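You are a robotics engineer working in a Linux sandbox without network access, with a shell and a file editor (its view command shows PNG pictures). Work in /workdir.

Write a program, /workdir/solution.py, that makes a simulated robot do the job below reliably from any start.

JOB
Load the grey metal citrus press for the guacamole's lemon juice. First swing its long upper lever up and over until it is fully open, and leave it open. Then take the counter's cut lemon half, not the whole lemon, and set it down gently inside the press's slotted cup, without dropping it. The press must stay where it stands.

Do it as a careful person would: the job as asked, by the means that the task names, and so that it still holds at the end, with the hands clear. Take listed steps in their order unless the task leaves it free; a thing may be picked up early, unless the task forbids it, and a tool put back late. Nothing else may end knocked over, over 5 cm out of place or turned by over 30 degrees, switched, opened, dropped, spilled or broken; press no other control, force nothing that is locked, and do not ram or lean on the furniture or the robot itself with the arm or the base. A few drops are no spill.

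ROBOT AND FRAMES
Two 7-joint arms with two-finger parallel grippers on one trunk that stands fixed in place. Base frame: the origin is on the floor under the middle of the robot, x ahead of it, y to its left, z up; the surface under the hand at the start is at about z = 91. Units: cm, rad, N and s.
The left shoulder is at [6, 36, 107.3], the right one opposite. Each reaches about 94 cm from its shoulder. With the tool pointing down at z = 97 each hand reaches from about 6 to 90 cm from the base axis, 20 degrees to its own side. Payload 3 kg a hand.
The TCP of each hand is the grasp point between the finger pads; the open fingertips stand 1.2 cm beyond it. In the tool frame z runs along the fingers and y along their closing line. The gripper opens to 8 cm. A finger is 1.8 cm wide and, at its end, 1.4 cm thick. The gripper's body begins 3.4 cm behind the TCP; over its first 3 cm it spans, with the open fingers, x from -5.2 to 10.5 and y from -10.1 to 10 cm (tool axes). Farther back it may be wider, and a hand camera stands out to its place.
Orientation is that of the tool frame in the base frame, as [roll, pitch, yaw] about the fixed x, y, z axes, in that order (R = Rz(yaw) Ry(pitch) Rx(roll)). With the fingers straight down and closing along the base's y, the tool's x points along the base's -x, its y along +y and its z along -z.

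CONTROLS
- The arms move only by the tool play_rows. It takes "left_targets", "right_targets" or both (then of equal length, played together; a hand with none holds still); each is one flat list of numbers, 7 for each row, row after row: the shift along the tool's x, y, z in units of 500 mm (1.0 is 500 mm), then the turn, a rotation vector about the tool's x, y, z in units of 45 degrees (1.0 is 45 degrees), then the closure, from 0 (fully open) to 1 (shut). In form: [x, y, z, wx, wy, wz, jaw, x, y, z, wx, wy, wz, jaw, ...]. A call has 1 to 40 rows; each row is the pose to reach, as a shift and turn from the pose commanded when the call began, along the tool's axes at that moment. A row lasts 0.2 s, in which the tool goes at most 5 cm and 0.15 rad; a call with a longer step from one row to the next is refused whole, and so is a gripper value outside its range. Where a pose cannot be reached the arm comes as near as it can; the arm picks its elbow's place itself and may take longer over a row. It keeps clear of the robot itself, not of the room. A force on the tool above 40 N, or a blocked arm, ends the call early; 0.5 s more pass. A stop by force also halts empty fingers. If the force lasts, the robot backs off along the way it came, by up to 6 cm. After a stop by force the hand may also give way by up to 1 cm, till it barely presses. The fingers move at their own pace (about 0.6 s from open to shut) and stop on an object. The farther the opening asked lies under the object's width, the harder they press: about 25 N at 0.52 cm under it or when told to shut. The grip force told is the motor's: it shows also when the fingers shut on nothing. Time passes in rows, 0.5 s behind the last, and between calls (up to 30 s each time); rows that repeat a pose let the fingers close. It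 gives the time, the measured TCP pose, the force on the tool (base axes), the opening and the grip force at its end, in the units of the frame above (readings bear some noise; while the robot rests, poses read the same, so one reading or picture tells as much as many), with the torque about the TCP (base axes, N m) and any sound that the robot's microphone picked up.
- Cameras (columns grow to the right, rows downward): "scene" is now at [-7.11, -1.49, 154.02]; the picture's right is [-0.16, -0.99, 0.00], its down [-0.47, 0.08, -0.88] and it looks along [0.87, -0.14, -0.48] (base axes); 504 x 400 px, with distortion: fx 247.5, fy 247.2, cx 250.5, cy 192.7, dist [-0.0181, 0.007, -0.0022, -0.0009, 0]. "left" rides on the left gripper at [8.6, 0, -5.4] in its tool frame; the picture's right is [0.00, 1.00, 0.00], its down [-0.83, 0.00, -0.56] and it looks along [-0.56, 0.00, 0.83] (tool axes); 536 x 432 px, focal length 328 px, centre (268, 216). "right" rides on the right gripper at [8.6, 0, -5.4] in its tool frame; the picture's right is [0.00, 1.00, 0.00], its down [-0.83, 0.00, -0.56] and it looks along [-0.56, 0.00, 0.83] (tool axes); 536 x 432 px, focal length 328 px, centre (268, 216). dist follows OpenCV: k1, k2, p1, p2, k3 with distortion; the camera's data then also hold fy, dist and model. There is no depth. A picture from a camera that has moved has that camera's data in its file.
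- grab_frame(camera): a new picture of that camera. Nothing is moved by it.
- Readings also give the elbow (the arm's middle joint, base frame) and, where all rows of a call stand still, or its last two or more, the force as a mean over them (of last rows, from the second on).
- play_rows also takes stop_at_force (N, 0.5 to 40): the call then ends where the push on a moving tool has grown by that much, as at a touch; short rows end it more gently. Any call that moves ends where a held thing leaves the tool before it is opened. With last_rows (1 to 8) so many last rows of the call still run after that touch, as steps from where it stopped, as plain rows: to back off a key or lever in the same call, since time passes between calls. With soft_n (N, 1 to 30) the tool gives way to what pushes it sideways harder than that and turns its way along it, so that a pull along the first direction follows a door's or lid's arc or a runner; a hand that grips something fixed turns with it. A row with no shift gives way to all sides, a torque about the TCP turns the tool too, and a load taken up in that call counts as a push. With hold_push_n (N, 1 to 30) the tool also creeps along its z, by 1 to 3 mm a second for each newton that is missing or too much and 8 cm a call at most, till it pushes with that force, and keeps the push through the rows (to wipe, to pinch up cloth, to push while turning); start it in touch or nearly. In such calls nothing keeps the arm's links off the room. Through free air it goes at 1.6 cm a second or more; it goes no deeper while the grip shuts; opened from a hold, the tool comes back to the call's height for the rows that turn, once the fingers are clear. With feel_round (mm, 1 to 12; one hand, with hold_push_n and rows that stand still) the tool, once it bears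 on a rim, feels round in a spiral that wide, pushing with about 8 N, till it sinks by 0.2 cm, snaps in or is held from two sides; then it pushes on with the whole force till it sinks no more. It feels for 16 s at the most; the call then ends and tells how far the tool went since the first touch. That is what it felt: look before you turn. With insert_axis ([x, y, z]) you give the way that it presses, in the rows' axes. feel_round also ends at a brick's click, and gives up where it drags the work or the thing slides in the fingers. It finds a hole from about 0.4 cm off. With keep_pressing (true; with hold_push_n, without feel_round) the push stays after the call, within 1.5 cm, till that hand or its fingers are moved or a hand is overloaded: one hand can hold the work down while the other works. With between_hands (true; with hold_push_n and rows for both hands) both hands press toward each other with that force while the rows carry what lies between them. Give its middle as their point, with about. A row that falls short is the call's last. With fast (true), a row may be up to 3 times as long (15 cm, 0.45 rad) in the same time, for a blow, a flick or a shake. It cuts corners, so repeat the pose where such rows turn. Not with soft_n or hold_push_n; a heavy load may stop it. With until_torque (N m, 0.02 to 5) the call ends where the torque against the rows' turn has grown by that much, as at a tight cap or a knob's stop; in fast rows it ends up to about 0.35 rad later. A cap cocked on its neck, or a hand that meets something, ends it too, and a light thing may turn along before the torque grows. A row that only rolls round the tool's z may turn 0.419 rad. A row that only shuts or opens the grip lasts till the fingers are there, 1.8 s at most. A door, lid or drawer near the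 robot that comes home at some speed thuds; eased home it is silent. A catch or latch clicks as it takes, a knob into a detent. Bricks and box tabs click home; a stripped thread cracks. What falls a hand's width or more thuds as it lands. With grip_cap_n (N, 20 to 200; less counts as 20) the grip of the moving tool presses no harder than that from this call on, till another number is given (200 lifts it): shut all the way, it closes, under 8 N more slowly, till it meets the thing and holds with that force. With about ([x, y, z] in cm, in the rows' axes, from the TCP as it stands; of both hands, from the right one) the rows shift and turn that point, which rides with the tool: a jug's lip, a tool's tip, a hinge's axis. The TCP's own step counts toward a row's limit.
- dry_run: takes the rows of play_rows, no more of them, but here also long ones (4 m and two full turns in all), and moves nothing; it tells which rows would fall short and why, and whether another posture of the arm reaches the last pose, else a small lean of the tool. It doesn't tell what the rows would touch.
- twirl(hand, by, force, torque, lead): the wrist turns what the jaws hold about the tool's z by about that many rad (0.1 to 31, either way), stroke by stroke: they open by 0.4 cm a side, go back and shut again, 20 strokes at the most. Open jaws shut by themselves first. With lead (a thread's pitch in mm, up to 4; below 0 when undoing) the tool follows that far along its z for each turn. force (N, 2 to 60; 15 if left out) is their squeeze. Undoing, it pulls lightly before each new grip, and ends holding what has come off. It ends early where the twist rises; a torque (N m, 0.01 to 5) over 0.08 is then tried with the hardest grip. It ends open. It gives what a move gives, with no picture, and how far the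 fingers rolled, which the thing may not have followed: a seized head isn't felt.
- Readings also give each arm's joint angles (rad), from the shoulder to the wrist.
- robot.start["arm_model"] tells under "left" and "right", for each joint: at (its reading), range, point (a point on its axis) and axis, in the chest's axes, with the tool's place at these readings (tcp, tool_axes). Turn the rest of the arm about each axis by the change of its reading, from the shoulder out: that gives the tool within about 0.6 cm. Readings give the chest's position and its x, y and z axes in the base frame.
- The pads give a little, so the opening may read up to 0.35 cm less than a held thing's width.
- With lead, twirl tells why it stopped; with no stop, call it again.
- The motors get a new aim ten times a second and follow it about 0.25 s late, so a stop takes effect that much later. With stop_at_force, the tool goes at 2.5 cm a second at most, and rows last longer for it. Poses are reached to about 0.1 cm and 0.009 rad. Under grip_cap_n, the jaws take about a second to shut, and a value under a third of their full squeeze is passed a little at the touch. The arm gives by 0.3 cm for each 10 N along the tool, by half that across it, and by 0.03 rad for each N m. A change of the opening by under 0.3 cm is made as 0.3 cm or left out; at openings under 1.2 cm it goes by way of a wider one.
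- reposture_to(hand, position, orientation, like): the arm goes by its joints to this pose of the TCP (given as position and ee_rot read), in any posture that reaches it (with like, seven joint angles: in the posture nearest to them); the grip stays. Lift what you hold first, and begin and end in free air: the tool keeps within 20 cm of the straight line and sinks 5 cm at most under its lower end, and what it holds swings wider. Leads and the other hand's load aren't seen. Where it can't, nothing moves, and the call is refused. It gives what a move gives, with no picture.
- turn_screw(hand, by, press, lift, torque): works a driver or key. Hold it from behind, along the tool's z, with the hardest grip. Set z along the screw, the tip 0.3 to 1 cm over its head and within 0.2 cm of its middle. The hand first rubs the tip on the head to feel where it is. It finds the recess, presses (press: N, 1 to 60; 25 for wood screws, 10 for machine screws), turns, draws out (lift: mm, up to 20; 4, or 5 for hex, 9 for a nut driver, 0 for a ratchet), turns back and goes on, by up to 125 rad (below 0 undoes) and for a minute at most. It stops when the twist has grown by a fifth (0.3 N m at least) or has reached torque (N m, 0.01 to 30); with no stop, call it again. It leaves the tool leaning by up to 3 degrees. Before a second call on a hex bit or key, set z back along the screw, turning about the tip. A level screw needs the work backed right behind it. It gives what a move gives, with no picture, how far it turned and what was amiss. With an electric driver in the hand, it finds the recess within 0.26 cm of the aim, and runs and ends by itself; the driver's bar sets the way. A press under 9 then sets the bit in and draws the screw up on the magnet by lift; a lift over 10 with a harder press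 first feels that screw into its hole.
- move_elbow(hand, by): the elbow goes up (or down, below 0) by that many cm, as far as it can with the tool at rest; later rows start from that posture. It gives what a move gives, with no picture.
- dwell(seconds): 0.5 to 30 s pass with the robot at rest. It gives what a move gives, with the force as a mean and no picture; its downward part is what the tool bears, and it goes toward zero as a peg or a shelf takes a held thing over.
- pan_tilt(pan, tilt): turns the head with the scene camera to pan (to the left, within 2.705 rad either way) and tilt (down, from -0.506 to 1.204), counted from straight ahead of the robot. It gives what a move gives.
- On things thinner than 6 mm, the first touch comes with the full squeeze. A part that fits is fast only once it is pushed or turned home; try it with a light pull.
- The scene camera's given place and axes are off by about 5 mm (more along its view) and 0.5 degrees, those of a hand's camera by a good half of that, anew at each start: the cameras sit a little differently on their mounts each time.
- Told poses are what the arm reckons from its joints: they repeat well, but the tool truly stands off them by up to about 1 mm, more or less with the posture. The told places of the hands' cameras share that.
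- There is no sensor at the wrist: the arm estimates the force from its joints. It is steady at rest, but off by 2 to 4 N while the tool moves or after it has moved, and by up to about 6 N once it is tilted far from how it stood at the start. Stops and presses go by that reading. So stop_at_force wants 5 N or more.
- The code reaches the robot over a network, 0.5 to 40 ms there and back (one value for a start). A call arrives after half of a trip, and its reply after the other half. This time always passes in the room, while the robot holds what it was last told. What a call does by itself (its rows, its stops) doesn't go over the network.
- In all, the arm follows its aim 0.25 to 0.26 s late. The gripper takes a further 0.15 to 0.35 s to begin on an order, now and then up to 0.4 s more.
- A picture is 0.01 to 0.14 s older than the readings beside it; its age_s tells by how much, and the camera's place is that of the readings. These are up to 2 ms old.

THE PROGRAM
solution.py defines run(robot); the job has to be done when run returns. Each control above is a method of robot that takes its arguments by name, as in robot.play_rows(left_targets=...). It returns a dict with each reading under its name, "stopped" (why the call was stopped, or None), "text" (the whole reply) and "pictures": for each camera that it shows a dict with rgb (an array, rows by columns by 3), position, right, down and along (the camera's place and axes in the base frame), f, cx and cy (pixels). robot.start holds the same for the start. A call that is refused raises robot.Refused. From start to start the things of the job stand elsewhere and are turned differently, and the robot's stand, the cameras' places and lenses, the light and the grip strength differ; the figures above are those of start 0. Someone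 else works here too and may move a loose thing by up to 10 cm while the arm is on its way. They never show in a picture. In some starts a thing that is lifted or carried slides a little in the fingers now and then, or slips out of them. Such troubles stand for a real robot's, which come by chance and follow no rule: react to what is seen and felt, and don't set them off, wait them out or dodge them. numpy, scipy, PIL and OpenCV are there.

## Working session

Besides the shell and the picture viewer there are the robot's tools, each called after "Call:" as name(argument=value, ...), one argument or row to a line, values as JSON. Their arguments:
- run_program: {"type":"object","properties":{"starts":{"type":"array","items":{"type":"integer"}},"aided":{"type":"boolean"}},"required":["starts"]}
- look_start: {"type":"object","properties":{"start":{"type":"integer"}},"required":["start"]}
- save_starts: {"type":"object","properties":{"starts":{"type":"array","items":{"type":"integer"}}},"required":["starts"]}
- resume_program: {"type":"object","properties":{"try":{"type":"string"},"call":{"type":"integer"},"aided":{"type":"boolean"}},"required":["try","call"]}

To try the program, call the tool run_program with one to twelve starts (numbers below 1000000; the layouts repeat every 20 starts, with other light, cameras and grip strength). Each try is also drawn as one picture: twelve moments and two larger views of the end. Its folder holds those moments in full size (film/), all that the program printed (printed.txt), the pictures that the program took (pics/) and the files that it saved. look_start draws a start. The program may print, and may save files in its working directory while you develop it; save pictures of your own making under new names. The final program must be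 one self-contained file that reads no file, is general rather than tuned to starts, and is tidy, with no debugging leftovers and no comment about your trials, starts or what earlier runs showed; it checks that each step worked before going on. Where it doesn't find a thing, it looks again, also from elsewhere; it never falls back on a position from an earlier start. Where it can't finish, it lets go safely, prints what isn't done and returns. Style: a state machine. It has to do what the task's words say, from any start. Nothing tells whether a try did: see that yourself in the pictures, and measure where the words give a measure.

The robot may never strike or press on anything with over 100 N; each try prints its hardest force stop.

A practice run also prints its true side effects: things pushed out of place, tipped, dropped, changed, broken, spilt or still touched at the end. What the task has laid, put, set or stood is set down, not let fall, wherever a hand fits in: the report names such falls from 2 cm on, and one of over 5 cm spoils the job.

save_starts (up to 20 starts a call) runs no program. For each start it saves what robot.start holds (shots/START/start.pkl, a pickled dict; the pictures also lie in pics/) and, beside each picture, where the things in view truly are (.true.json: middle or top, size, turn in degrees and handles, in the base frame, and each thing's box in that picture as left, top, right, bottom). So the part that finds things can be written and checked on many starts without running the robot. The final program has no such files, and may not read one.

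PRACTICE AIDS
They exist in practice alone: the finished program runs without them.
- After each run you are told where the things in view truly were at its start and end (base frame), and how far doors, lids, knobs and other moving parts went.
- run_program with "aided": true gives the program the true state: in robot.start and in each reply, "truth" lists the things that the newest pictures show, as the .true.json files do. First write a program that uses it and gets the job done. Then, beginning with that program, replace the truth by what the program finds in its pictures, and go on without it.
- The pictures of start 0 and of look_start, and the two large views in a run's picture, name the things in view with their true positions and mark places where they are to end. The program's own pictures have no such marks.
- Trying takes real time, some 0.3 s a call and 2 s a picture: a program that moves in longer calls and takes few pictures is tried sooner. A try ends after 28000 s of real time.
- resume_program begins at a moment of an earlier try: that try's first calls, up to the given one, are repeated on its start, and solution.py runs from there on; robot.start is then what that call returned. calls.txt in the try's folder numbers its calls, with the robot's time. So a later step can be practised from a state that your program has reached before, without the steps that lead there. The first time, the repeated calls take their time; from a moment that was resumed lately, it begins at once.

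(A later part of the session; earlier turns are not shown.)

```bash
cd /workdir && cat src/f_job.py
```

```text
# ---------------------------------------------------------------- the job

LOOKOUTS = [(66, 2), (64, 28), (64, -24), (44, 2)]
OVER_CLUTTER = COUNTER + 11.5
MOST_VISITS = 12


class Job:
    """Each state is a method that does one step, checks it, and returns the next state."""

    def __init__(self, robot):
        self.robot = robot
        self.arm, self.other_arm = Arm(robot, "left"), Arm(robot, "right")
        self.mounts = {"left": Mount(1), "right": Mount(1)}
        self.press = None
        self.lemon = None
        self.in_hand = None
        self.lever_open = self.loaded = False
        self.leads, self.ruled_out, self.views = [], [], []
        self.failed_grips = []

    def run(self):
        state, visits = self.make_room, Counter()
        try:
            while state:
                visits[state.__name__] += 1
                DEV and DEV('STATE', state.__name__)  #DEV
                if visits[state.__name__] > MOST_VISITS:
                    raise GiveUp("the step '%s' keeps failing" % state.__name__.replace("_", " "))
                state = state()
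        except (GiveUp, self.robot.Refused) as trouble:
            self.let_go_safely()
            left = [step for step, done in (("opening the lever", self.lever_open),
                                            ("setting the lemon half in the cup", self.loaded)) if not done]
            print("Not done: %s (%s)." % (" and ".join(left) or "moving the hand clear", trouble))

    # ---- looking and moving

    def look(self, camera="left"):
        reply = self.robot.grab_frame(camera=camera)
        DEV and DEV('PIC', camera, reply, self)  #DEV
        arm = self.arm if camera == "left" else self.other_arm
        return Picture(reply["pictures"][camera], self.mounts[camera], arm.opening)

    def clear_of_press(self, poses, margin):
        if self.press is None:
            return True
        hand = hand_points(FULL_OPENING)
        points = np.vstack([place(pose, hand) for pose in poses])
        return np.isinf(cKDTree(press_points(self.press)).query(points, distance_upper_bound=margin)[0]).all()

    def route(self, goal):
        """Poses that lead to the goal over the things on the counter and round the press, or None."""
        hand = hand_points(FULL_OPENING)

        def lowest(pose):
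            return place(pose, hand)[:, 2].min()

        start = self.arm.aim
        floor = min(OVER_CLUTTER, lowest(start), lowest(goal)) - 0.3
        for height in (0, 18, 24, 30, 36):
            raised = [shifted(pose, UP * (COUNTER + height - pose.p[2])) for pose in (start, goal)
                      if pose.p[2] < COUNTER + height]
            poses, room = self.arm.plan(raised + [goal])
            away = [pose for pose in poses if min(np.linalg.norm((pose.p - end.p)[:2]) for end in (start, goal)) > 3]
            if (room >= 0 and min(map(lowest, poses)) > floor and self.clear_of_press(poses, 1.5)
                    and all(lowest(pose) > OVER_CLUTTER for pose in away)):
                return poses
        return None

    def travel(self, goal, gap=None):
        poses = self.route(goal)
        DEV and poses is None and DEV('no route', goal.p)  #DEV
        return poses is not None and self.arm.play(poses, gap)

    def look_at(self, target, distance, *views):
        """A picture from the first of the views (bearing from the shoulder's side, elevation, roll) in reach."""
        toward = self.arm.shoulder - target
        bearing = math.degrees(math.atan2(toward[1], toward[0]))
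        for aside, elevation, roll in views + ((0, 65, 120), (30, 55, 150), (0, 45, 90), (30, 45, -90)):
            if self.travel(viewpoint(target, bearing + aside, elevation, distance, roll), FULL_OPENING):
                return self.look()
        return None

    def look_at_press(self, *views):
        pictures = [self.look_at(place(press_frame(self.press), [6.5, 0, 6]), 27.5, view) for view in views]
        return [picture for picture in pictures if picture]

    def lookouts(self, first=None):
        """Wide pictures of the counter, from one place after another."""
        for x, y in ([] if first is None else [first[:2]]) + LOOKOUTS:
            picture = self.look_at(np.array([x, y, COUNTER]), 46, (0, 72, 120))
            if picture:
                yield picture

    def press_stayed(self, picture):
        """Check the press in a picture from close by, and follow a slight shift."""
        state, match = fit(PRESS, self.press, [0.4, 0.4, 0.01, 0.02, 0.005], [picture], "dark", (14, 6, 4, 3))
        moved = np.linalg.norm(PRESS.centres(state) - PRESS.centres(self.press), axis=1).max()
        DEV and DEV('stayed', state - self.press, match, moved)  #DEV
        return match > 0.5 and moved < 0.6

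    def at_press(self, pose):
        return compose(press_frame(self.press), pose)

    # ---- states: the press

    def make_room(self):
        """Put the other hand aside, where its camera overlooks the counter."""
        poses, _ = self.other_arm.plan([viewpoint(np.array([66, 0, COUNTER]), -120, 42, 78, 0)])
        self.other_arm.play(poses, FULL_OPENING)
        return self.find_press

    def find_press(self):
        for picture in self.lookouts(self.press):
            for lever in sorted((0.0, LEVER_TRAVEL), reverse=self.lever_open):
                state = search_press([picture], lever)
                if state is not None:
                    self.press = state
                    if self.measure_press():
                        return self.find_lemon if self.lever_open else self.open_lever
        raise GiveUp("the press was not found")

    def measure_press(self):
        """Fit the press and the camera's mount to close pictures taken with the hand rolled three ways."""
        pictures = self.look_at_press((5, 60, -90), (0, 78, 150), (-10, 62, 90))
        if len(pictures) < 2:
            return False
        results = []
        for depth in (0.0, -0.7, 0.7):
            mount = Mount(1, depth)
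            for picture in pictures:
                picture.mount = mount
            results.append((*fit(PRESS, self.press, [1.5, 1.5, 0.12, 0.1, 0.03], pictures, "dark",
                                 (30, 14, 8, 5, 4, 3, 3), calibrate=True), mount))
        state, match, mount = max(results, key=lambda result: result[1])
        DEV and DEV('press', state, [round(r[1], 2) for r in results], mount.error)  #DEV
        if match < 0.65:
            return False
        self.press, self.mounts["left"] = state, mount
        self.lever_open = state[4] > LEVER_TRAVEL - 0.06
        return True

    def open_lever(self):
        """Slip the open jaws round the handle and carry it along its arc to the stop."""
        first = max(0.0, math.degrees(self.press[4])) if self.press[4] > 0.05 else 0.0
        ready = self.at_press(fork_pose(first, back=8, drop=0.6))
        if press_frame(self.press).R[:, 1] @ (self.arm.shoulder - ready.p) < 0 or not self.travel(ready, FORK_GAP):
            raise GiveUp("the lever cannot be reached")
        if not self.press_stayed(self.look()):
            return self.find_press
        if self.arm.slide(self.at_press(fork_pose(first, drop=0.6)), stop_at_force=10):
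            self.arm.slide(self.at_press(fork_pose(first - 2)), step=0.3)
            self.arm.play([self.at_press(fork_pose(angle)) for angle in [*np.arange(first, 139, 3), 139, 140, 140]])
        self.press[4] = LEVER_TRAVEL
        backward = -self.arm.aim.R[:, 2]
        self.arm.slide(shifted(self.arm.aim, 5 * backward), step=0.7)
        self.arm.slide(shifted(self.arm.aim, 7 * backward), step=3)
        return self.check_lever

    def refit_press(self, pictures):
        """Measure the press anew, with the lever wherever it is."""
        for lever in np.linspace(LEVER_TRAVEL, 0, 12)[[0, 11, 1, 2, 3, 4, 5, 6, 7, 8, 9, 10]]:
            state, match = fit(PRESS, [*self.press[:4], lever], [1, 1, 0.05, 0.1, 0.1], pictures, "dark",
                               (24, 12, 8, 5, 4, 3, 3))
            DEV and DEV('refit', state, match)  #DEV
            if match > 0.72:
                self.press, self.lever_open = state, state[4] > LEVER_TRAVEL - 0.06
                return True
        return False

    def check_lever(self):
        pictures = self.look_at_press((0, 76, 150), (-10, 62, 90))
        if not pictures or not self.refit_press(pictures):
            return self.find_press
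        return self.find_lemon if self.lever_open else self.open_lever

    # ---- states: taking the lemon half

    def find_lemon(self):
        self.failed_grips = []
        for wide in self.lookouts(None if self.lemon is None else self.lemon.p):
            ranked = sorted((fit_cut_face(guess, [wide]) for guess in lemon_sightings(wide)),
                            key=lambda result: -result[1] - 2 * result[2])
            DEV and DEV('sightings', [(np.round(l.p[:2], 1), round(m, 2), round(p, 2)) for l, m, p in ranked])  #DEV
            for guess, match, pith in ranked[:2]:
                if match + 2 * pith > 0.6 and self.measure_lemon(guess):
                    self.views += [wide, self.look("right")]
                    return self.choose_grip
        raise GiveUp("the lemon half was not found")

    def measure_lemon(self, guess):
        picture = self.look_at(guess.p, 28, (0, 78, 130))
        if not picture:
            return False
        for sighting in sorted(lemon_sightings(picture), key=lambda pose: np.linalg.norm(pose.p - guess.p)):
            lemon, match, pith = fit_cut_face(sighting, [picture])
            DEV and DEV('lemon', lemon.p, math.degrees(math.atan2(lemon.R[1, 0], lemon.R[0, 0])), match, pith)  #DEV
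            if match > 0.7 and pith > 0.15:
                self.lemon, self.views = lemon, [picture]
                return True
        return False

    def clutter(self, grip):
        """How many low points of the hand are not seen against a bare surface in any picture."""
        points = place(grip, hand_points(GRIP_GAP))
        points = points[(points[:, 2] < OVER_CLUTTER - 1) & (np.linalg.norm(points - self.lemon.p, axis=1) > 4.2)]
        free = sum(sample(bare, picture.project(points)) for picture, bare in zip(self.views, self.bare))
        return int(np.sum(free == 0))

    def rate_grip(self, grip):
        above = [shifted(grip, height * UP) for height in (14, 7, 0)]
        room = self.arm.plan(above)[1]
        cost = self.clutter(grip) + 10 * max(0.0, 0.4 - room)
        if room < 0 or not self.clear_of_press(above, 1.2):
            cost = math.inf
        DEV and DEV('grip', np.degrees(math.atan2(grip.R[1, 2], grip.R[0, 2])), room, self.clutter(grip), cost)  #DEV
        return cost

    def choose_grip(self):
        self.bare = [bare_surface(picture) for picture in self.views]
        heading = math.atan2(self.lemon.R[1, 0], self.lemon.R[0, 0])
        options = [(heading + end, GRIP_PITCH, GRIP_BEHIND_MIDDLE) for end in (0, math.pi)]
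        costs = [self.rate_grip(grip_pose(self.lemon, *option)) for option in options]
        if min(costs) == math.inf:
            raise GiveUp("the lemon half cannot be reached")
        self.grip = options[int(np.argmin(costs))]
        return self.take_lemon

    def take_lemon(self):
        """Come down over the lemon, look once more just above it, and close the jaws."""
        heading, pitch, behind = self.grip
        if not self.travel(shifted(grip_pose(self.lemon, *self.grip), 12 * UP), GRIP_GAP):
            return self.find_lemon
        self.arm.slide(shifted(grip_pose(self.lemon, *self.grip), 4 * UP), step=2)
        lemon, match = fit_lemon(PULP, self.lemon, [0.5, 0.5, 0.15, 0.03, 0.03, 0.1, 0.01], [self.look()], (24, 10, 5, 4, 3))
        DEV and DEV('last look', lemon.p - self.lemon.p, match)  #DEV
        if match < 0.5 or np.linalg.norm(lemon.p - self.lemon.p) > 1.0:
            self.arm.slide(shifted(self.arm.aim, 8 * UP), step=3)
            return self.find_lemon
        heading += rotvec(lemon.R @ self.lemon.R.T)[2]
        self.lemon = lemon
        self.picked_at = grip_pose(lemon, heading, pitch, behind)
        if not self.arm.slide(shifted(self.picked_at, 2.5 * UP), self.picked_at, step=0.6, stop_at_force=10):
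            self.arm.slide(shifted(self.arm.aim, 12 * UP), step=3)
            return self.find_lemon
        self.arm.set_jaws(0.0, grip_cap_n=GRIP_FORCE)
        self.in_hand = compose(inverse(self.arm.aim), lemon)
        return self.lift_lemon

    def holding(self):
        return 1.5 < self.arm.opening < 5.6

    def see_in_hand(self, picture):
        """Measure how the lemon sits in the jaws; False if it is not there."""
        lemon, match = fit_lemon(PULP, compose(self.arm.pose, self.in_hand), [0.6, 0.2, 0.3, 0.1, 0.15, 0.15, 0.2],
                                 [picture], (36, 24, 16, 10, 6, 5, 4))
        in_hand = compose(inverse(self.arm.pose), lemon)
        DEV and DEV('in hand', local(self.in_hand, in_hand.p), np.degrees(rotvec(self.in_hand.R.T @ in_hand.R)), match, self.arm.opening)  #DEV
        if match > 0.3:
            self.in_hand = in_hand
        return self.holding()

    def lift_lemon(self):
        if self.holding():
            self.arm.slide(shifted(self.arm.aim, 3 * UP), step=0.8)
        if not self.holding() or not self.see_in_hand(self.look()):
            return self.lost_lemon
        return self.carry_lemon

    def lost_lemon(self):
        self.in_hand = None
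        self.arm.set_jaws(GRIP_GAP)
        self.arm.slide(shifted(self.arm.aim, UP * max(0.0, COUNTER + 18 - self.arm.aim.p[2])), step=3)
        self.robot.dwell(seconds=2)
        return self.check_cup

    # ---- states: loading the cup

    def carry_lemon(self):
        self.travel(self.at_press(shifted(cup_pose(), CUP_WAY[0])))
        if not self.holding():
            return self.lost_lemon
        picture = self.look()
        self.see_in_hand(picture)
        self.press_stayed(picture)
        return self.lower_lemon

    def lower_lemon(self):
        self.arm.slide(*[self.at_press(shifted(cup_pose(), by)) for by in CUP_WAY[1:3]], step=0.8)
        self.see_in_hand(self.look())
        self.arm.slide(*[self.at_press(shifted(cup_pose(), by)) for by in CUP_WAY[3:]], step=0.4, stop_at_force=8)
        self.look()
        return self.release_lemon

    def release_lemon(self):
        self.arm.set_jaws(RELEASE_GAP)
        self.in_hand = None
        self.arm.slide(*[self.at_press(shifted(cup_pose(), by)) for by in CUP_WAY[-2::-1]], step=0.8)
        return self.check_cup

    def check_cup(self):
        pictures = self.look_at_press((-10, 62, 90), (0, 76, 150))
        self.refit_press(pictures)
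        self.loaded = True
        return None

    def let_go_safely(self):
        pass


def run(robot):
    DEV and DEV('START', robot)  #DEV
    Job(robot).run()
```

```bash
cd /workdir && cat src/b_camera.py src/d_press.py src/e_lemon.py; head -c 1500 src/c_press_model.py
```

```text
# ---------------------------------------------------------------- cameras and outlines

class Mount:
    """How far a camera sits off its told place (shift, then turn), and how well that is known."""

    def __init__(self, scale, depth=0.0):
        self.error = np.array([0, 0, depth, 0, 0, 0], float)
        self.certainty = np.diag((scale * np.array([0.25, 0.25, 0.4, 0.005, 0.005, 0.005])) ** -2)


class Picture:
    def __init__(self, data, mount, gap=None):
        self.rgb = np.asarray(data["rgb"], np.float32)
        self.told = Pose(np.array(data["position"]), np.column_stack([data["right"], data["down"], data["along"]]))
        self.focal = np.array([data["f"], data.get("fy", data["f"])])
        self.centre = np.array([data["cx"], data["cy"]]) - 0.5
        self.radial = data.get("dist", [0, 0])[:2]
        self.mount = mount
        red, green, blue = np.log(cv2.GaussianBlur(self.rgb, (0, 0), 0.8) + 12).transpose(2, 0, 1)
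        self.dark = -(red + 2 * green + blue) / 4
        self.yellow = (red + green) / 2 - blue
        self.redness = red - green
        self.clear = np.ones(self.dark.shape, np.uint8)
        if gap is not None:
            self.mask_fingers(gap)

    def mask_fingers(self, gap):
        tool = compose(self.told, inverse(HAND_CAMERA))
        for side in (-1, 1):
            for slices in (((1.3, 0.9, 0, 1.3), (-0.6, 1.0, 0, 1.9)), ((0.3, 1.0, 0.7, 1.6), (-3.4, 1.2, 0.7, 2.9))):
                corners = [(x, side * (gap / 2 + y), z) for z, half, *ys in slices for x in (-half, half) for y in ys]
                hull = cv2.convexHull(self.project(place(tool, corners)).astype(np.int32))
                cv2.fillConvexPoly(self.clear, hull, 0)
        self.clear = cv2.erode(self.clear, np.ones((15, 15), np.uint8))

    def camera(self, extra=0.0):
        error = self.mount.error + extra
        return compose(self.told, Pose(error[:3], turn(error[3:])))

    def project(self, points, extra=0.0):
        seen = local(self.camera(extra), points)
        flat = np.clip(seen[..., :2] / np.maximum(seen[..., 2:], 0.5), -3, 3)
        r2 = np.minimum((flat ** 2).sum(-1, keepdims=True), 2)
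        return flat * (1 + self.radial[0] * r2 + self.radial[1] * r2 ** 2) * self.focal + self.centre

    def on_plane(self, pixels, height):
        """Where the rays of these pixels meet a level plane."""
        camera = self.camera()
        flat = (np.asarray(pixels, float) - self.centre) / self.focal
        rays = np.concatenate([flat, np.ones_like(flat[..., :1])], -1) @ camera.R.T
        return camera.p + rays * (height - camera.p[2]) / np.minimum(rays[..., 2:], -1e-3)

    def sees(self, pixels):
        return sample(self.clear, pixels) > 0

    def size_in_pixels(self, length):
        """Roughly how long a thing on the counter appears; an odd number."""
        distance = np.linalg.norm(self.on_plane(self.centre, COUNTER) - self.told.p)
        return int(length * self.focal[0] / min(distance, 90)) | 1

    def darker_than_around(self):
        size = self.size_in_pixels(14)
        return cv2.morphologyEx(self.dark, cv2.MORPH_TOPHAT, np.ones((size, size)))


def sample(image, pixels, outside=0.0):
    grid = np.asarray(pixels, np.float32)
    grid = grid.reshape(-1, grid.shape[-2], 2)
    values = cv2.remap(image, grid, None, cv2.INTER_LINEAR, borderValue=outside)
    return values.reshape(pixels.shape[:-1] + image.shape[2:])


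class Shape:
    """A union of convex pieces, each the hull of some balls; centres(state) places the balls."""

    def __init__(self, centres, radii, pieces):
        self.centres, self.radii, self.pieces = centres, np.asarray(radii, float), pieces

    def hulls(self, state, picture):
        """Points round each ball as the camera sees it, and which of them outline each piece."""
        centres, camera = self.centres(state), picture.camera()
        rays = centres - camera.p
        across = np.cross(rays, camera.R[:, 0])
        across /= np.linalg.norm(across, axis=1, keepdims=True)
        along = np.cross(rays, across) / np.linalg.norm(rays, axis=1, keepdims=True)
        angles = np.arange(RING)[:, None] * math.tau / RING
        ways = (across[:, None] * np.cos(angles) + along[:, None] * np.sin(angles)).reshape(-1, 3)
        pixels = picture.project(centres.repeat(RING, 0) + ways * self.radii.repeat(RING)[:, None]).astype(np.float32)
        hulls = []
        for piece in self.pieces:
            members = (np.array(piece)[:, None] * RING + np.arange(RING)).ravel()
            hulls.append(members[cv2.convexHull(pixels[members], returnPoints=False).ravel()])
        return pixels, ways, hulls

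    def mask(self, state, picture):
        pixels, _, hulls = self.hulls(state, picture)
        mask = np.zeros(picture.clear.shape, np.uint8)
        for hull in hulls:
            cv2.fillConvexPoly(mask, np.round(pixels[hull] * 8).astype(np.int32), 1, shift=3)
        return mask

    def outline(self, state, picture, spacing=3.0):
        """Points on the visible outline: a function that places them, and their outward normals."""
        pixels, ways, hulls = self.hulls(state, picture)
        ends, shares = [], []
        for hull in hulls:
            sides = np.column_stack([hull, np.roll(hull, -1)])
            run = np.r_[0, np.cumsum(np.linalg.norm(pixels[sides[:, 1]] - pixels[sides[:, 0]], axis=1))]
            side, share = np.divmod(np.interp(np.arange(0.1, run[-1], spacing), run, np.arange(len(run))), 1)
            ends.append(sides[side.astype(int) % len(sides)])
            shares.append(share)
        ends, shares = np.vstack(ends), np.concatenate(shares)
        blend = np.column_stack([1 - shares, shares])[..., None]
        tangents = pixels[ends[:, 1]] - pixels[ends[:, 0]]
        normals = tangents[:, ::-1] * [1, -1] / (np.linalg.norm(tangents, axis=1, keepdims=True) + 1e-9)
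        spots, filled = (pixels[ends] * blend).sum(1), self.mask(state, picture)
        keep = picture.sees(spots) & (sample(filled, spots + 2 * normals) + sample(filled, spots + 4 * normals) == 0)
        ends, blend = ends[keep], blend[keep]

        def points(state):
            balls = ends // RING
            return ((self.centres(state)[balls] + ways[ends] * self.radii[balls][..., None]) * blend).sum(1)

        return points, normals[keep]


RING = 12


def find_edges(image, pixels, normals, reach):
    """How far along each normal the image falls off, and how far to trust that (0 to 1).

    Over a wide reach the outline first moves as a whole, so that it doesn't snag on inner edges.
    """
    steps = np.arange(-reach - 2, reach + 2.1, 0.5)
    profiles = sample(image, pixels[:, None] + normals[:, None] * steps[:, None], np.nan)
    fall, steps, rows = np.nan_to_num(profiles[:, :-4] - profiles[:, 4:]), steps[2:-2], np.arange(len(pixels))
    score, expected, width = np.tanh(fall / 0.3), np.zeros(len(pixels)), min(reach, 5)
    if reach > width:
        span = np.arange(-reach, reach + 1, 1.5)
        moves = np.array([(x, y) for x in span for y in span if math.hypot(x, y) <= reach]) @ normals.T
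        support = cv2.GaussianBlur(score, (17, 1), 3)[rows, np.round((moves - steps[0]) * 2).astype(int)]
        expected = moves[support.sum(1).argmax()]
    best = np.clip((score * np.exp(-0.5 * ((steps - expected[:, None]) / width) ** 2)).argmax(1), 1, len(steps) - 2)
    before, peak, after = (fall[rows, best + k] for k in (-1, 0, 1))
    offsets = steps[best] + 0.5 * np.clip((after - before) / np.maximum(4 * peak - 2 * before - 2 * after, 1e-6), -1, 1)
    clarity = np.clip((peak - 0.04) / 0.16, 0, 1)
    return offsets, clarity / (1 + ((offsets - expected) / (0.5 * width)) ** 2), clarity


def fit(shape, state, spread, pictures, channel, reaches, calibrate=False):
    """Move the shape until its outline lies on the pictures' edges.

    spread tells how far each number of the state may be off. With calibrate, the mount of the
    pictures' camera is fitted too. Gives the state and the share of the outline that found an edge.
    """
    start, state, count = np.array(state, float), np.array(state, float), len(state)
    mount = pictures[0].mount
    mount_start, nudges = mount.error.copy(), 1e-3 * np.eye(count + 6)
    for reach in reaches:
        H, pull = np.zeros((count + 6, count + 6)), np.zeros(count + 6)
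        H[:count, :count], H[count:, count:] = np.diag(np.array(spread, float) ** -2), mount.certainty
        pull -= H @ np.r_[state - start, mount.error - mount_start]
        matched = []
        for picture in pictures:
            points, normals = shape.outline(state, picture)
            if len(normals) < 10:
                continue
            pixels = picture.project(points(state))
            offsets, trust, clarity = find_edges(getattr(picture, channel), pixels, normals, reach)
            J = np.column_stack([((picture.project(points(state + nudge[:count]), nudge[count:]) - pixels) * normals).sum(1)
                                 for nudge in nudges]) / 1e-3
            weights = 0.05 * trust
            H += J.T @ (J * weights[:, None])
            pull += J.T @ (weights * offsets)
            matched += list(clarity * (np.abs(offsets) < 2))
        free = count + 6 if calibrate else count
        change = np.linalg.solve(H[:free, :free], pull[:free])
        state += change[:count]
        if calibrate:
            mount.error = mount.error + change[count:]
    if calibrate:
        mount.certainty = np.linalg.inv(np.linalg.inv(H)[count:, count:])
    return state, float(np.mean(matched)) if matched else 0.0


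LEVER_TRAVEL = math.radians(143)


def press_frame(state):
    """The press's state is x, y, z, heading and the lever's angle from shut."""
    return Pose(np.array(state[:3]), turn(state[3] * UP))


def press_shape():
    balls, swings, pieces = [], [], []
    for part in PRESS_PARTS:
        rows = []
        for section in part.sections:
            rows.append(list(range(len(balls), len(balls) + 2 * len(section), 2)))
            balls += [(u, side * v, z, radius) for u, v, z, radius in section for side in (1, -1)]
        swings += [part.swings] * (len(balls) - len(swings))
        for row, next_row in zip(rows, rows[1:]):
            near, far = row + next_row, [index + 1 for index in row + next_row]
            pieces += [near + far] if part.solid else [near, far]
    balls, swings, hinge = np.array(balls), np.array(swings), HINGE_HEIGHT * UP

    def centres(state):
        shut = balls[:, :3]
        raised = (shut - hinge) @ turn([0, -state[4], 0]).T + hinge
        return place(press_frame(state), np.where(swings[:, None], raised, shut))

    return Shape(centres, balls[:, 3], pieces)


PRESS = press_shape()


def dark_hollows(pictures, count=12):
    """The darkest cup-sized places at the height of the press's rim."""
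    grid = np.stack(np.meshgrid(np.arange(30.0, 100), np.arange(-50.0, 61), [COUNTER + 8], indexing="ij"), -1)[:, :, 0]
    total, seen = 0.0, 0.0
    for picture in pictures:
        pixels = picture.project(grid)
        total = total + sample(picture.darker_than_around(), pixels) * picture.sees(pixels)
        seen = seen + picture.sees(pixels)
    darkness = cv2.GaussianBlur(total / np.maximum(seen, 1), (0, 0), 1.5)
    places = []
    for _ in range(count):
        best = grid[np.unravel_index(darkness.argmax(), darkness.shape)]
        darkness[np.linalg.norm(grid - best, axis=2) < 6] = -1
        places.append(best - 8 * UP)
    return places


def press_candidates(pictures, lever, count=4):
    """States with the cup at a dark place, in which the press is darker inside its outline than outside."""
    shifts = np.array([(x, y, 0) for x in np.arange(-3, 3.1, 0.75) for y in np.arange(-3, 3.1, 0.75)])
    rated = []
    for cup in dark_hollows(pictures):
        for heading in np.radians(np.arange(0, 360, 10)):
            state, contrast, samples = np.r_[cup - 3 * level(heading), heading, lever], 0.0, 0
            for picture in pictures:
                half_cm = max(2.0, picture.size_in_pixels(10) / 20)
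                points, normals = PRESS.outline(state, picture, 2 * half_cm)
                if len(normals):
                    pixels = picture.project(points(state) + shifts[:, None])
                    inside, outside = (sample(picture.dark, pixels + k * normals, np.nan) for k in (-half_cm, half_cm))
                    contrast = contrast + np.nan_to_num(np.clip(inside - outside, -0.4, 0.4)).sum(1)
                    samples += len(normals)
            if samples:
                state[:3] += shifts[contrast.argmax()]
                rated.append((contrast.max() / (samples + 30), state))
    return [state for _, state in sorted(rated, key=lambda entry: -entry[0])[:count]]


def search_press(pictures, lever):
    """The press's state wherever it stands in the pictures, or None."""
    fits = [fit(PRESS, state, [1, 1, 0.01, 0.1, 0.001], pictures, "dark", (6, 4, 3))
            for state in press_candidates(pictures, lever)]
    state, match = max(fits, key=lambda result: result[1])
    DEV and DEV('search', [(np.round(s, 2), round(m, 2)) for s, m in fits])  #DEV
    return state if match > 0.65 else None


# ---------------------------------------------------------------- finding the lemon half

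LEMON_DEPTH = 2.5
LEMON_PROFILE = [(0, 2.55), (1, 2.4), (2, 1.92), (2.9, 1.0), (3.6, 0.1)]
FLIP = np.diag([1.0, -1.0, -1.0])

# The two halves of the pulp, parted by the pale pith; and the whole outside.
PULP = [[(2.82 * math.cos(a), side * 2.1 * math.sin(a), 0) for a in np.linspace(0.07, math.pi - 0.07, 11)]
        for side in (1, -1)]
RIND = [[(end * x, r * math.cos(a), -r * math.sin(a)) for x, r in LEMON_PROFILE for end in (1, -1)
         for a in np.linspace(0, math.pi, 7)]]


def lemon_shape(pieces, guess):
    """Its state is a shift and a turn in the guess's own axes, and how much it is squeezed."""
    points = np.vstack(pieces)

    def centres(state):
        return place(compose(guess, Pose(state[:3], turn(state[3:6]))), points * [1, 1 - state[6], 1])

    return Shape(centres, np.full(len(points), 0.02), np.arange(len(points)).reshape(len(pieces), -1))


def fit_lemon(pieces, guess, spread, pictures, reaches):
    state, match = fit(lemon_shape(pieces, guess), np.zeros(7), spread, pictures, "yellow", reaches)
    return compose(guess, Pose(state[:3], turn(state[3:6]))), match


def face_up(lemon):
    return lemon.R[2, 2] > 0


def pith_contrast(lemon, picture):
    """How much paler the cut face's middle line is than the pulp; a rind has no such line."""
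    lines = [[(x, y, 0) for x in np.linspace(-1.8, 1.8, 13)] for y in (0, -0.8, 0.8)]
    pith, *pulp = np.median(sample(picture.yellow, picture.project(place(lemon, lines))), axis=1)
    return min(pulp) - pith


def yellow_mask(picture, size):
    """Pixels that are lemon yellow against surroundings of the given size in pixels."""
    stands_out = cv2.morphologyEx(picture.yellow, cv2.MORPH_TOPHAT, np.ones((size, size)))
    hue = picture.redness / np.maximum(picture.yellow, 0.1)
    return ((stands_out > 0.25) & (hue > -0.08) & (hue < 0.5)).astype(np.uint8)


def lemon_sightings(picture):
    """Yellow patches of about the right size, each taken for a half lying cut face up."""
    gap = max(3, picture.size_in_pixels(0.7))
    mask = cv2.morphologyEx(yellow_mask(picture, picture.size_in_pixels(10)) * picture.clear, cv2.MORPH_CLOSE,
                            np.ones((gap, gap)))
    found = []
    for contour in cv2.findContours(mask, cv2.RETR_EXTERNAL, cv2.CHAIN_APPROX_NONE)[0]:
        outline = picture.on_plane(contour[:, 0], COUNTER + LEMON_DEPTH)[:, :2].astype(np.float32)
        if not 9 < cv2.contourArea(outline) < 60:
            continue
        moments = cv2.moments(cv2.convexHull(outline))
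        middle = np.array([moments["m10"] / moments["m00"], moments["m01"] / moments["m00"], COUNTER + LEMON_DEPTH])
        heading = math.atan2(2 * moments["mu11"], moments["mu20"] - moments["mu02"]) / 2
        if 25 < middle[0] < 95 and abs(middle[1]) < 70 and np.linalg.norm(outline - middle[:2], axis=1).max() < 7:
            found.append(Pose(middle, turn(heading * UP)))
    return found


def fit_cut_face(guess, pictures):
    """The cut face near a guess that lies on the counter, how well it matches, and its pith contrast."""
    reach = pictures[0].size_in_pixels(1.2)
    fits = [fit_lemon(PULP, Pose(guess.p, guess.R @ turn(twist * UP)), [1, 1, 0.15, 0.03, 0.03, 0.4, 0.01],
                      pictures, (reach, reach // 2 + 1, 4, 4, 3)) for twist in (0, -0.3, 0.3)]
    lemon, match = max(fits, key=lambda result: result[1] + pith_contrast(result[0], pictures[0]))
    return lemon, match, pith_contrast(lemon, pictures[0])


# ---------------------------------------------------------------- room for the hand

def hand_points(gap):
    """Points all through the hand, in the tool frame."""
    boxes = [((0, 0, -7), (2.1, 10.2, 3.6)), ((0, 0, -17), (3.8, 3.8, 6.5)), ((-4.1, 0, -6.2), (1.1, 1.55, 1.8)),
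             ((6.5, 0, -7), (4.2, 1.2, 2.1))]
    for side in (-1, 1):
        boxes += [((0, side * (gap / 2 + 0.7), 0.35), (0.9, 0.7, 0.85)),
                  ((0, side * (gap / 2 + 1.7), -2), (1.0, 0.9, 1.4))]
    grids = [np.meshgrid(*[np.linspace(c - h, c + h, math.ceil(h / 0.9) + 1) for c, h in zip(*box)]) for box in boxes]
    return np.vstack([np.stack(grid, -1).reshape(-1, 3) for grid in grids])


def press_points(state):
    centres = PRESS.centres(state)
    return np.vstack([((centres[piece, None] + centres[piece]) / 2).reshape(-1, 3) for piece in PRESS.pieces])


def bare_surface(picture):
    """Pixels that show a plain, light surface, shadows included, and lie clear of every edge."""
    def slope(channel):
        smooth = cv2.GaussianBlur(channel, (0, 0), 1.0)
        return np.hypot(cv2.Sobel(smooth, -1, 1, 0), cv2.Sobel(smooth, -1, 0, 1)) / 8

    seen = picture.clear > 0
    busy = (slope(picture.dark) > 0.045) | (slope(picture.yellow) > 0.03) | (picture.darker_than_around() > 0.9)
    for channel in (picture.yellow, picture.redness):
        busy |= np.abs(channel - np.median(channel[seen & ~busy])) > 0.3
    margin = max(3, picture.size_in_pixels(0.9))
    return cv2.erode((seen & ~busy).astype(np.uint8), cv2.getStructuringElement(cv2.MORPH_ELLIPSE, (margin, margin)))


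# ---------------------------------------------------------------- finding the press

# A part is a row of cross-sections, each a few balls (u, v, z, radius) on the side v > 0. The other
# side mirrors them; a solid part also fills the room between the sides.
Part = namedtuple("Part", "name swings solid sections")
PRESS_PARTS = [
    Part("cup", False, True, [
        [(-0.09, 4.14, 7.52, 0.33), (4, 3.9, 7.62, 0.43), (4.63, 3.38, 8.09, 0.32), (5.27, 2.36, 8.07, 0.29),
        (5.61, 0.45, 7.86, 0.32)], [(0.66, 3.03, 1.27, 0.42), (3.33, 2.81, 1.53, 0.41), (4.03, 3.04, 2.64, 0.39),
        (4.49, 0.39, 2.39, 0.33)]]),
    Part("cheek", False, False, [
        [(-0.39, 4.58, 9.48, 0.4)], [(0.05, 4.01, 6.88, 0.4), (2.45, 3.74, 8.05, 0.46)], [(0.52, 3.29, 2.55, 0.37),
        (2.08, 2.89, 1.7, 0.38)], [(0.71, 3.32, 0.22, 0.58)]]),
    Part("hinge", False, True, [
        [(0, 4.44, 9.25, 0.61)], [(0.37, 4.07, 7.98, 0.41)]]),
    Part("tab", False, True, [
        [(6.39, 0.54, 8.33, 0.2)], [(7.72, 0.32, 7.46, 0.18)]]),
    Part("handle", False, True, [
        [(5.99, 0.51, 6.31, 0.43), (5.07, 0.2, 3.12, 0.4)], [(7.19, 0.25, 5.29, 0.37), (7.01, 0.02, 3.54, 0.33)],
        [(9.35, 0.17, 4.04, 0.3), (9.41, 0.02, 3.38, 0.33)], [(11.92, 0.05, 3.1, 0.57)], [(15.1, 0.18, 2.91, 0.66)],
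        [(17.43, 0.01, 2.96, 0.6)]]),
    Part("leg", False, False, [
        [(17.95, 0.11, 3.06, 0.55)], [(18.09, 1.81, 2.27, 0.51)], [(18.14, 3.52, 1.29, 0.2)],
        [(18.18, 4.14, 0.14, 0.68)]]),
  
```

```bash
cd /workdir && ls runs | tail -20; cat runs/012_start1/dev.txt | cut -c1-220; for d in runs/012_*; do echo $d $(grep -c STATE $d/dev.txt) $(grep -c SHORT $d/dev.txt) $(grep -c 'no route' $d/dev.txt); done
```

```text
009_start0
010_start0
010_start12
010_start18
010_start4
010_start7
010_start9
011_start0
012_start1
012_start10
012_start11
012_start12
012_start13
012_start14
012_start2
012_start3
012_start5
012_start6
012_start7
012_start8
  0.0 STATE make_room
  0.1 STATE find_press
  0.1 PIC 1 left [52.72 5.50 125.19] F [1.90 3.30 0.90] T (80.00 -6.20 100.20) 1.10 143.00 L [69.10 4.90 92.60]
  1.7 search (([79.54 -6.02 91.00 1.08 -0.00] 0.92) ([79.82 -6.18 91.00 1.11 -0.00] 0.88) ([101.91 -18.48 91.00 4.70 -0.00] 0.33) ([78.01 -5.35 91.00 0.94 -0.00] 0.47))
  1.8 PIC 2 left [75.48 6.71 112.79] F [-1.50 3.20 -2.40] T (80.00 -6.20 100.20) 1.10 143.00 L [69.10 4.90 92.60]
  1.9 PIC 3 left [75.16 0.93 114.04] F [2.30 2.40 0.40] T (80.00 -6.20 100.20) 1.10 143.00 L [69.10 4.90 92.60]
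  1.9 PIC 4 left [73.26 1.37 113.10] F [3.00 0.70 -0.30] T (80.00 -6.20 100.20) 1.10 143.00 L [69.10 4.90 92.60]
  2.6 press [80.00 -6.11 91.04 1.09 -0.00] (0.91 0.91 0.91) [0.27 -0.15 -0.25 0.00 0.00 -0.00]
  2.6 STATE open_lever
  2.7 PIC 5 left [82.09 10.62 103.64] F [1.40 2.40 -3.30] T (80.00 -6.20 100.20) 1.10 143.00 L [69.10 4.90 92.60]
  2.7 stayed [-0.02 0.13 -0.00 0.01 0.00] 0.84 0.28
  2.8 STATE check_lever
  2.8 PIC 6 left [75.05 1.18 113.83] F [0.60 1.20 -2.40] T (80.00 -6.20 100.20) 1.08 -0.00 L [69.10 4.90 92.60]
  2.8 PIC 7 left [73.68 1.25 113.09] F [3.20 1.30 -0.60] T (80.00 -6.20 100.20) 1.08 -0.00 L [69.10 4.90 92.60]
  2.9 refit [80.04 -6.06 91.02 1.07 2.51] 0.82
  2.9 STATE find_lemon
  3.0 PIC 8 left [52.79 5.40 125.28] F [1.70 0.80 -0.70] T (80.00 -6.20 100.20) 1.08 -0.00 L [69.10 4.90 92.60]
  3.1 sightings (([69.30 5.00] 0.87 0.23) ([90.50 -36.50] 0.48 -0.00))
  3.1 PIC 9 left [62.07 4.98 111.34] F [2.00 0.80 -0.80] T (80.00 -6.20 100.20) 1.08 -0.00 L [69.10 4.90 92.60]
  3.1 lemon [69.20 5.01 93.49] 53.64 0.93 0.31
  3.1 PIC 10 right [62.07 4.98 111.34] F [2.00 0.80 -0.80] T (80.00 -6.20 100.20) 1.08 -0.00 L [69.10 4.90 92.60]
  3.2 STATE choose_grip
  3.2 grip 53.64 1.00 3 3.00
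  3.3 grip -126.36 0.87 15 15.00
  3.3 STATE take_lemon
  3.3 PIC 11 left [67.99 3.41 97.50] F [0.70 -0.30 0.80] T (80.00 -6.20 100.20) 1.08 -0.00 L [69.10 4.90 92.60]
  3.3 last look [-0.12 -0.04 -0.01] 0.97
  3.3 STATE lift_lemon
  3.4 PIC 12 left [67.87 3.35 96.49] F [1.00 0.50 -1.90] T (80.00 -6.20 100.20) 1.08 -0.00 L [69.10 4.90 95.30] true-in-hand [0.03 -0.08 -0.29]
  3.4 in hand [0.04 0.06 -0.20] [2.23 -4.34 -0.18] 0.86 3.53
  3.4 STATE carry_lemon
  3.5 PIC 13 left [82.48 0.79 108.00] F [-3.00 3.40 -2.90] T (80.00 -6.20 100.20) 1.08 -0.00 L [82.70 -0.70 106.10] true-in-hand [-0.06 -0.06 -0.26] in press [5.98 0.23 15.08]
  3.5 in hand [-0.00 -0.00 -0.02] [2.27 -1.99 -1.14] 0.86 3.50
  3.5 stayed [0.03 0.44 -0.00 0.01 -0.00] 0.53 0.58
  3.5 STATE lower_lemon
  3.6 PIC 14 left [82.27 -1.67 104.97] F [-0.70 2.90 -2.50] T (80.00 -6.20 100.20) 1.08 -0.00 L [82.50 -3.20 103.10] true-in-hand [-0.13 -0.12 -0.27] in press [3.69 -0.79 12.08]
  3.6 in hand [-0.11 -0.01 0.03] [0.72 -0.75 0.01] 0.85 3.50
  3.7 PIC 15 left [81.86 -2.35 100.51] F [-1.60 2.80 -1.30] T (80.00 -6.20 100.20) 1.08 -0.00 L [82.10 -3.80 98.70] true-in-hand [-0.08 -0.13 -0.21] in press [2.97 -0.72 7.68]
  3.7 STATE release_lemon
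  3.7 STATE check_cup
  3.7 PIC 16 left [73.82 1.22 113.00] F [1.10 0.20 -0.70] T (80.00 -6.20 100.20) 1.08 -0.00 L [80.80 -4.60 96.60] in press [1.65 0.04 5.58]
  3.7 PIC 17 left [75.15 1.13 113.77] F [1.20 1.20 -2.40] T (80.00 -6.20 100.20) 1.08 -0.00 L [80.80 -4.60 96.60] in press [1.65 0.04 5.58]
  3.9 refit [80.03 -6.11 91.03 1.07 2.50] 0.84
runs/012_start1 12 0 0
runs/012_start10 12 0 0
runs/012_start11 12 0 0
runs/012_start12 12 0 0
runs/012_start13 12 0 0
runs/012_start14 12 0 0
runs/012_start2 12 0 0
runs/012_start3 12 0 1
runs/012_start5 12 0 0
runs/012_start6 12 0 0
runs/012_start7 12 0 0
runs/012_start8 12 0 0
```

```bash
cd /workdir && for d in runs/012_*; do echo == $d; grep -E 'grip|last look|in hand|stayed|SHORT|no route' $d/dev.txt | cut -c7-130; done | head -150; cat dev/data.py
```

```text
== runs/012_start1
stayed [-0.02 0.13 -0.00 0.01 0.00] 0.84 0.28
STATE choose_grip
grip 53.64 1.00 3 3.00
grip -126.36 0.87 15 15.00
last look [-0.12 -0.04 -0.01] 0.97
in hand [0.04 0.06 -0.20] [2.23 -4.34 -0.18] 0.86 3.53
in hand [-0.00 -0.00 -0.02] [2.27 -1.99 -1.14] 0.86 3.50
stayed [0.03 0.44 -0.00 0.01 -0.00] 0.53 0.58
in hand [-0.11 -0.01 0.03] [0.72 -0.75 0.01] 0.85 3.50
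== runs/012_start10
stayed [0.04 0.06 0.00 0.01 0.00] 0.82 0.16
STATE choose_grip
grip 62.76 0.90 9 9.00
grip -117.24 0.87 18 inf
last look [0.03 0.01 -0.01] 0.96
in hand [0.05 0.04 -0.02] [0.78 -1.07 -0.29] 0.88 3.77
in hand [-0.03 0.03 0.02] [1.17 -1.54 -0.37] 0.86 3.72
stayed [0.10 0.48 0.00 0.01 0.00] 0.52 0.55
in hand [0.00 -0.03 -0.00] [0.37 -1.57 0.08] 0.86 3.72
== runs/012_start11
stayed [0.02 0.07 0.00 0.01 0.01] 0.82 0.17
STATE choose_grip
grip -7.40 0.85 0 0.00
grip 172.60 -1.00 11 inf
last look [-0.02 -0.03 -0.02] 0.96
in hand [-0.02 -0.03 -0.20] [1.80 -1.88 0.57] 0.76 3.70
in hand [-0.09 -0.04 -0.09] [4.17 -3.01 -3.14] 0.83 3.63
stayed [-0.03 0.30 0.00 0.00 0.00] 0.60 0.32
in hand [0.02 -0.04 0.05] [1.57 -0.44 0.12] 0.83 3.63
== runs/012_start12
stayed [0.01 -0.10 -0.00 0.01 0.00] 0.80 0.13
STATE choose_grip
grip -77.34 0.70 13 13.00
grip 102.66 -1.00 0 inf
last look [-0.00 -0.05 -0.07] 0.97
in hand [-0.03 -0.01 -0.17] [-1.68 -0.21 -0.05] 0.85 3.82
in hand [-0.13 -0.00 0.09] [-1.05 -0.02 2.34] 0.88 3.82
stayed [0.06 0.01 0.00 0.01 0.00] 0.48 0.18
in hand [0.11 0.02 0.00] [-0.59 -0.96 0.12] 0.88 3.82
== runs/012_start13
stayed [0.08 0.14 0.00 0.01 0.00] 0.79 0.24
STATE choose_grip
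grip 23.35 1.00 1 1.00
grip -156.65 -1.00 39 inf
last look [-0.03 -0.03 0.03] 0.97
in hand [0.16 0.05 -0.17] [0.35 -3.32 -2.81] 0.88 3.57
in hand [-0.07 -0.07 -0.03] [1.71 -1.33 -1.22] 0.86 3.50
stayed [0.01 0.02 0.00 0.00 0.00] 0.43 0.07
in hand [0.00 -0.00 -0.02] [0.75 -0.85 -0.07] 0.87 3.50
== runs/012_start14
stayed [-0.01 0.08 0.00 0.01 0.00] 0.79 0.17
STATE choose_grip
grip 32.12 0.66 3 3.00
grip -147.88 0.57 11 11.00
last look [-0.03 -0.05 0.05] 0.97
in hand [-0.03 -0.04 -0.15] [3.08 -2.62 1.02] 0.85 3.55
in hand [-0.06 -0.06 0.02] [3.47 -1.09 -1.09] 0.72 3.49
stayed [0.04 0.34 0.00 0.01 0.00] 0.51 0.44
in hand [-0.02 -0.00 -0.01] [1.37 -1.18 0.17] 0.70 3.49
== runs/012_start2
stayed [0.05 0.08 -0.00 0.01 0.00] 0.81 0.16
STATE choose_grip
grip 57.53 1.00 5 5.00
grip -122.47 0.93 5 5.00
last look [-0.01 -0.04 0.02] 0.96
in hand [0.01 -0.01 -0.09] [1.90 -2.42 0.06] 0.86 3.71
in hand [-0.12 -0.08 -0.03] [2.69 -1.67 -0.97] 0.79 3.70
stayed [-0.01 0.35 0.00 0.01 -0.00] 0.55 0.45
in hand [0.01 0.04 -0.01] [1.18 -0.59 0.10] 0.78 3.70
== runs/012_start3
stayed [0.03 0.08 0.00 0.00 0.00] 0.82 0.12
STATE choose_grip
grip 16.60 0.18 5 7.23
grip -163.40 0.29 18 19.14
last look [-0.01 0.01 -0.03] 0.98
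in hand [-0.00 -0.02 -0.11] [2.79 -2.17 0.82] 0.85 3.74
in hand [-0.11 -0.11 -0.06] [3.21 -1.77 -1.61] 0.74 3.64
stayed [0.03 -0.02 0.00 -0.00 0.00] 0.43 0.06
in hand [0.03 -0.02 0.01] [1.27 -0.31 0.09] 0.73 3.64
no route [73.72 5.61 113.15]
== runs/012_start5
stayed [0.02 -0.08 0.00 0.00 0.01] 0.75 0.18
STATE choose_grip
grip -77.33 0.52 28 28.00
grip 102.67 0.68 3 3.00
last look [-0.02 0.10 -0.06] 0.96
in hand [0.10 0.02 -0.10] [1.71 1.35 -0.28] 0.84 3.86
in hand [0.02 -0.12 0.09] [0.18 -0.94 0.26] 0.81 3.81
stayed [0.03 0.31 0.00 0.00 0.00] 0.31 0.33
in hand [-0.14 0.10 -0.06] [0.70 1.14 0.04] 0.80 3.81
== runs/012_start6
stayed [-0.00 0.07 0.00 0.01 0.00] 0.77 0.18
STATE choose_grip
grip -20.28 0.59 0 0.00
grip 159.72 0.67 0 0.00
last look [-0.03 0.07 -0.03] 0.96
in hand [0.03 0.02 -0.09] [-1.45 -1.69 -0.07] 0.78 3.74
in hand [-0.06 0.03 -0.06] [1.08 -0.70 -2.58] 0.77 3.72
stayed [-0.09 0.01 0.00 0.00 0.00] 0.39 0.10
in hand [-0.00 -0.04 0.01] [0.40 0.13 0.02] 0.74 3.72
== runs/012_start7
stayed [0.04 0.11 0.00 0.01 0.00] 0.80 0.22
STATE choose_grip
grip -86.51 0.56 54 54.00
grip 93.49 0.68 3 3.00
last look [-0.00 0.04 0.02] 0.97
in hand [-0.05 -0.07 -0.22] [-1.57 4.59 -0.71] 0.87 3.67
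in hand [0.12 -0.01 -0.07] [-0.77 2.37 0.29] 0.83 3.64
stayed [-0.09 0.15 0.00 0.01 0.00] 0.38 0.27
in hand [0.00 -0.01 -0.02] [-0.65 1.36 0.06] 0.84 3.64
== runs/012_start8
stayed [0.04 -0.00 -0.00 0.01 0.00] 0.82 0.13
STATE choose_grip
grip -7.14 0.35 8 8.54
grip 172.86 0.58 8 8.00
last look [-0.04 -0.05 -0.06] 0.98
in hand [0.04 -0.04 -0.07] [-1.59 1.54 -0.10] 0.87 3.88
in hand [-0.03 -0.06 0.03] [-1.34 0.56 0.26] 0.86 3.81
stayed [0.06 0.39 -0.00 0.01 -0.00] 0.53 0.52
in hand [0.02 0.02 -0.01] [0.15 1.34 0.03] 0.86 3.81
import os; os.environ['OMP_NUM_THREADS']='1'
import sys,json,glob,math,pickle,numpy as np,cv2
sys.path.insert(0,'/workdir/dev')
import types
def lib(*names):
    m=types.ModuleType('S'); exec(''.join(open(f).read() for f in sorted(glob.glob('/workdir/src/*.py')) if os.path.basename(f)[0] in ''.join(names)),m.__dict__); return m
def raw(f):
    c=json.load(open(f.replace('.png','.json'))); c['rgb']=cv2.imread(f)[:,:,::-1].copy(); return c
def tpose(t): return [t['pivot'][0],t['pivot'][1],91.,math.atan2(t['axis'][1],t['axis'][0])-math.pi/2,math.radians(143-t['now'])]
def shots(d):
    log=json.load(open(d+'/log.json')); fs=sorted(glob.glob(d+'/pics/*.png'))[3:]
    for l,f in zip(log,fs): l['file']=f; l['T']={t['name']:t for t in l['truth']}
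    return log
def draw(S,shape,x,p,z=2,channel='dark',crop=True,reach=4):
    pts,n=shape.outline(np.array(x,float),p,2.0); px=p.project(pts(np.array(x,float)))
    im=cv2.resize((255*(p.rgb/255)**.75).astype(np.uint8),None,fx=z,fy=z,interpolation=cv2.INTER_CUBIC)[:,:,::-1].copy()
    for q in px: cv2.circle(im,tuple(int(v) for v in np.round((q+.5)*z-.5)),1,(0,255,0) if channel=='dark' else (255,0,0),-1)
    if crop and len(px):
        a=np.maximum((px.min(0)-12)*z,0).astype(int); b=((px.max(0)+12)*z).astype(int); im=im[a[1]:b[1],a[0]:b[0]]
    return im
def sheet(ims,out,W=1700):
    rows=[[]];w=0
    for im in ims:
        if w+im.shape[1]>W and rows[-1]: rows.append([]);w=0
        rows[-1].append(im);w+=im.shape[1]
    M=np.zeros((sum(max(i.shape[0] for i in r) for r in rows),max(sum(i.shape[1] for i in r) for r in rows),3),np.uint8);y=0
    for r in rows:
        x=0
        for i in r: M[y:y+i.shape[0],x:x+i.shape[1]]=i;x+=i.shape[1]
        y+=max(i.shape[0] for i in r)
    cv2.imwrite(out,M)
```

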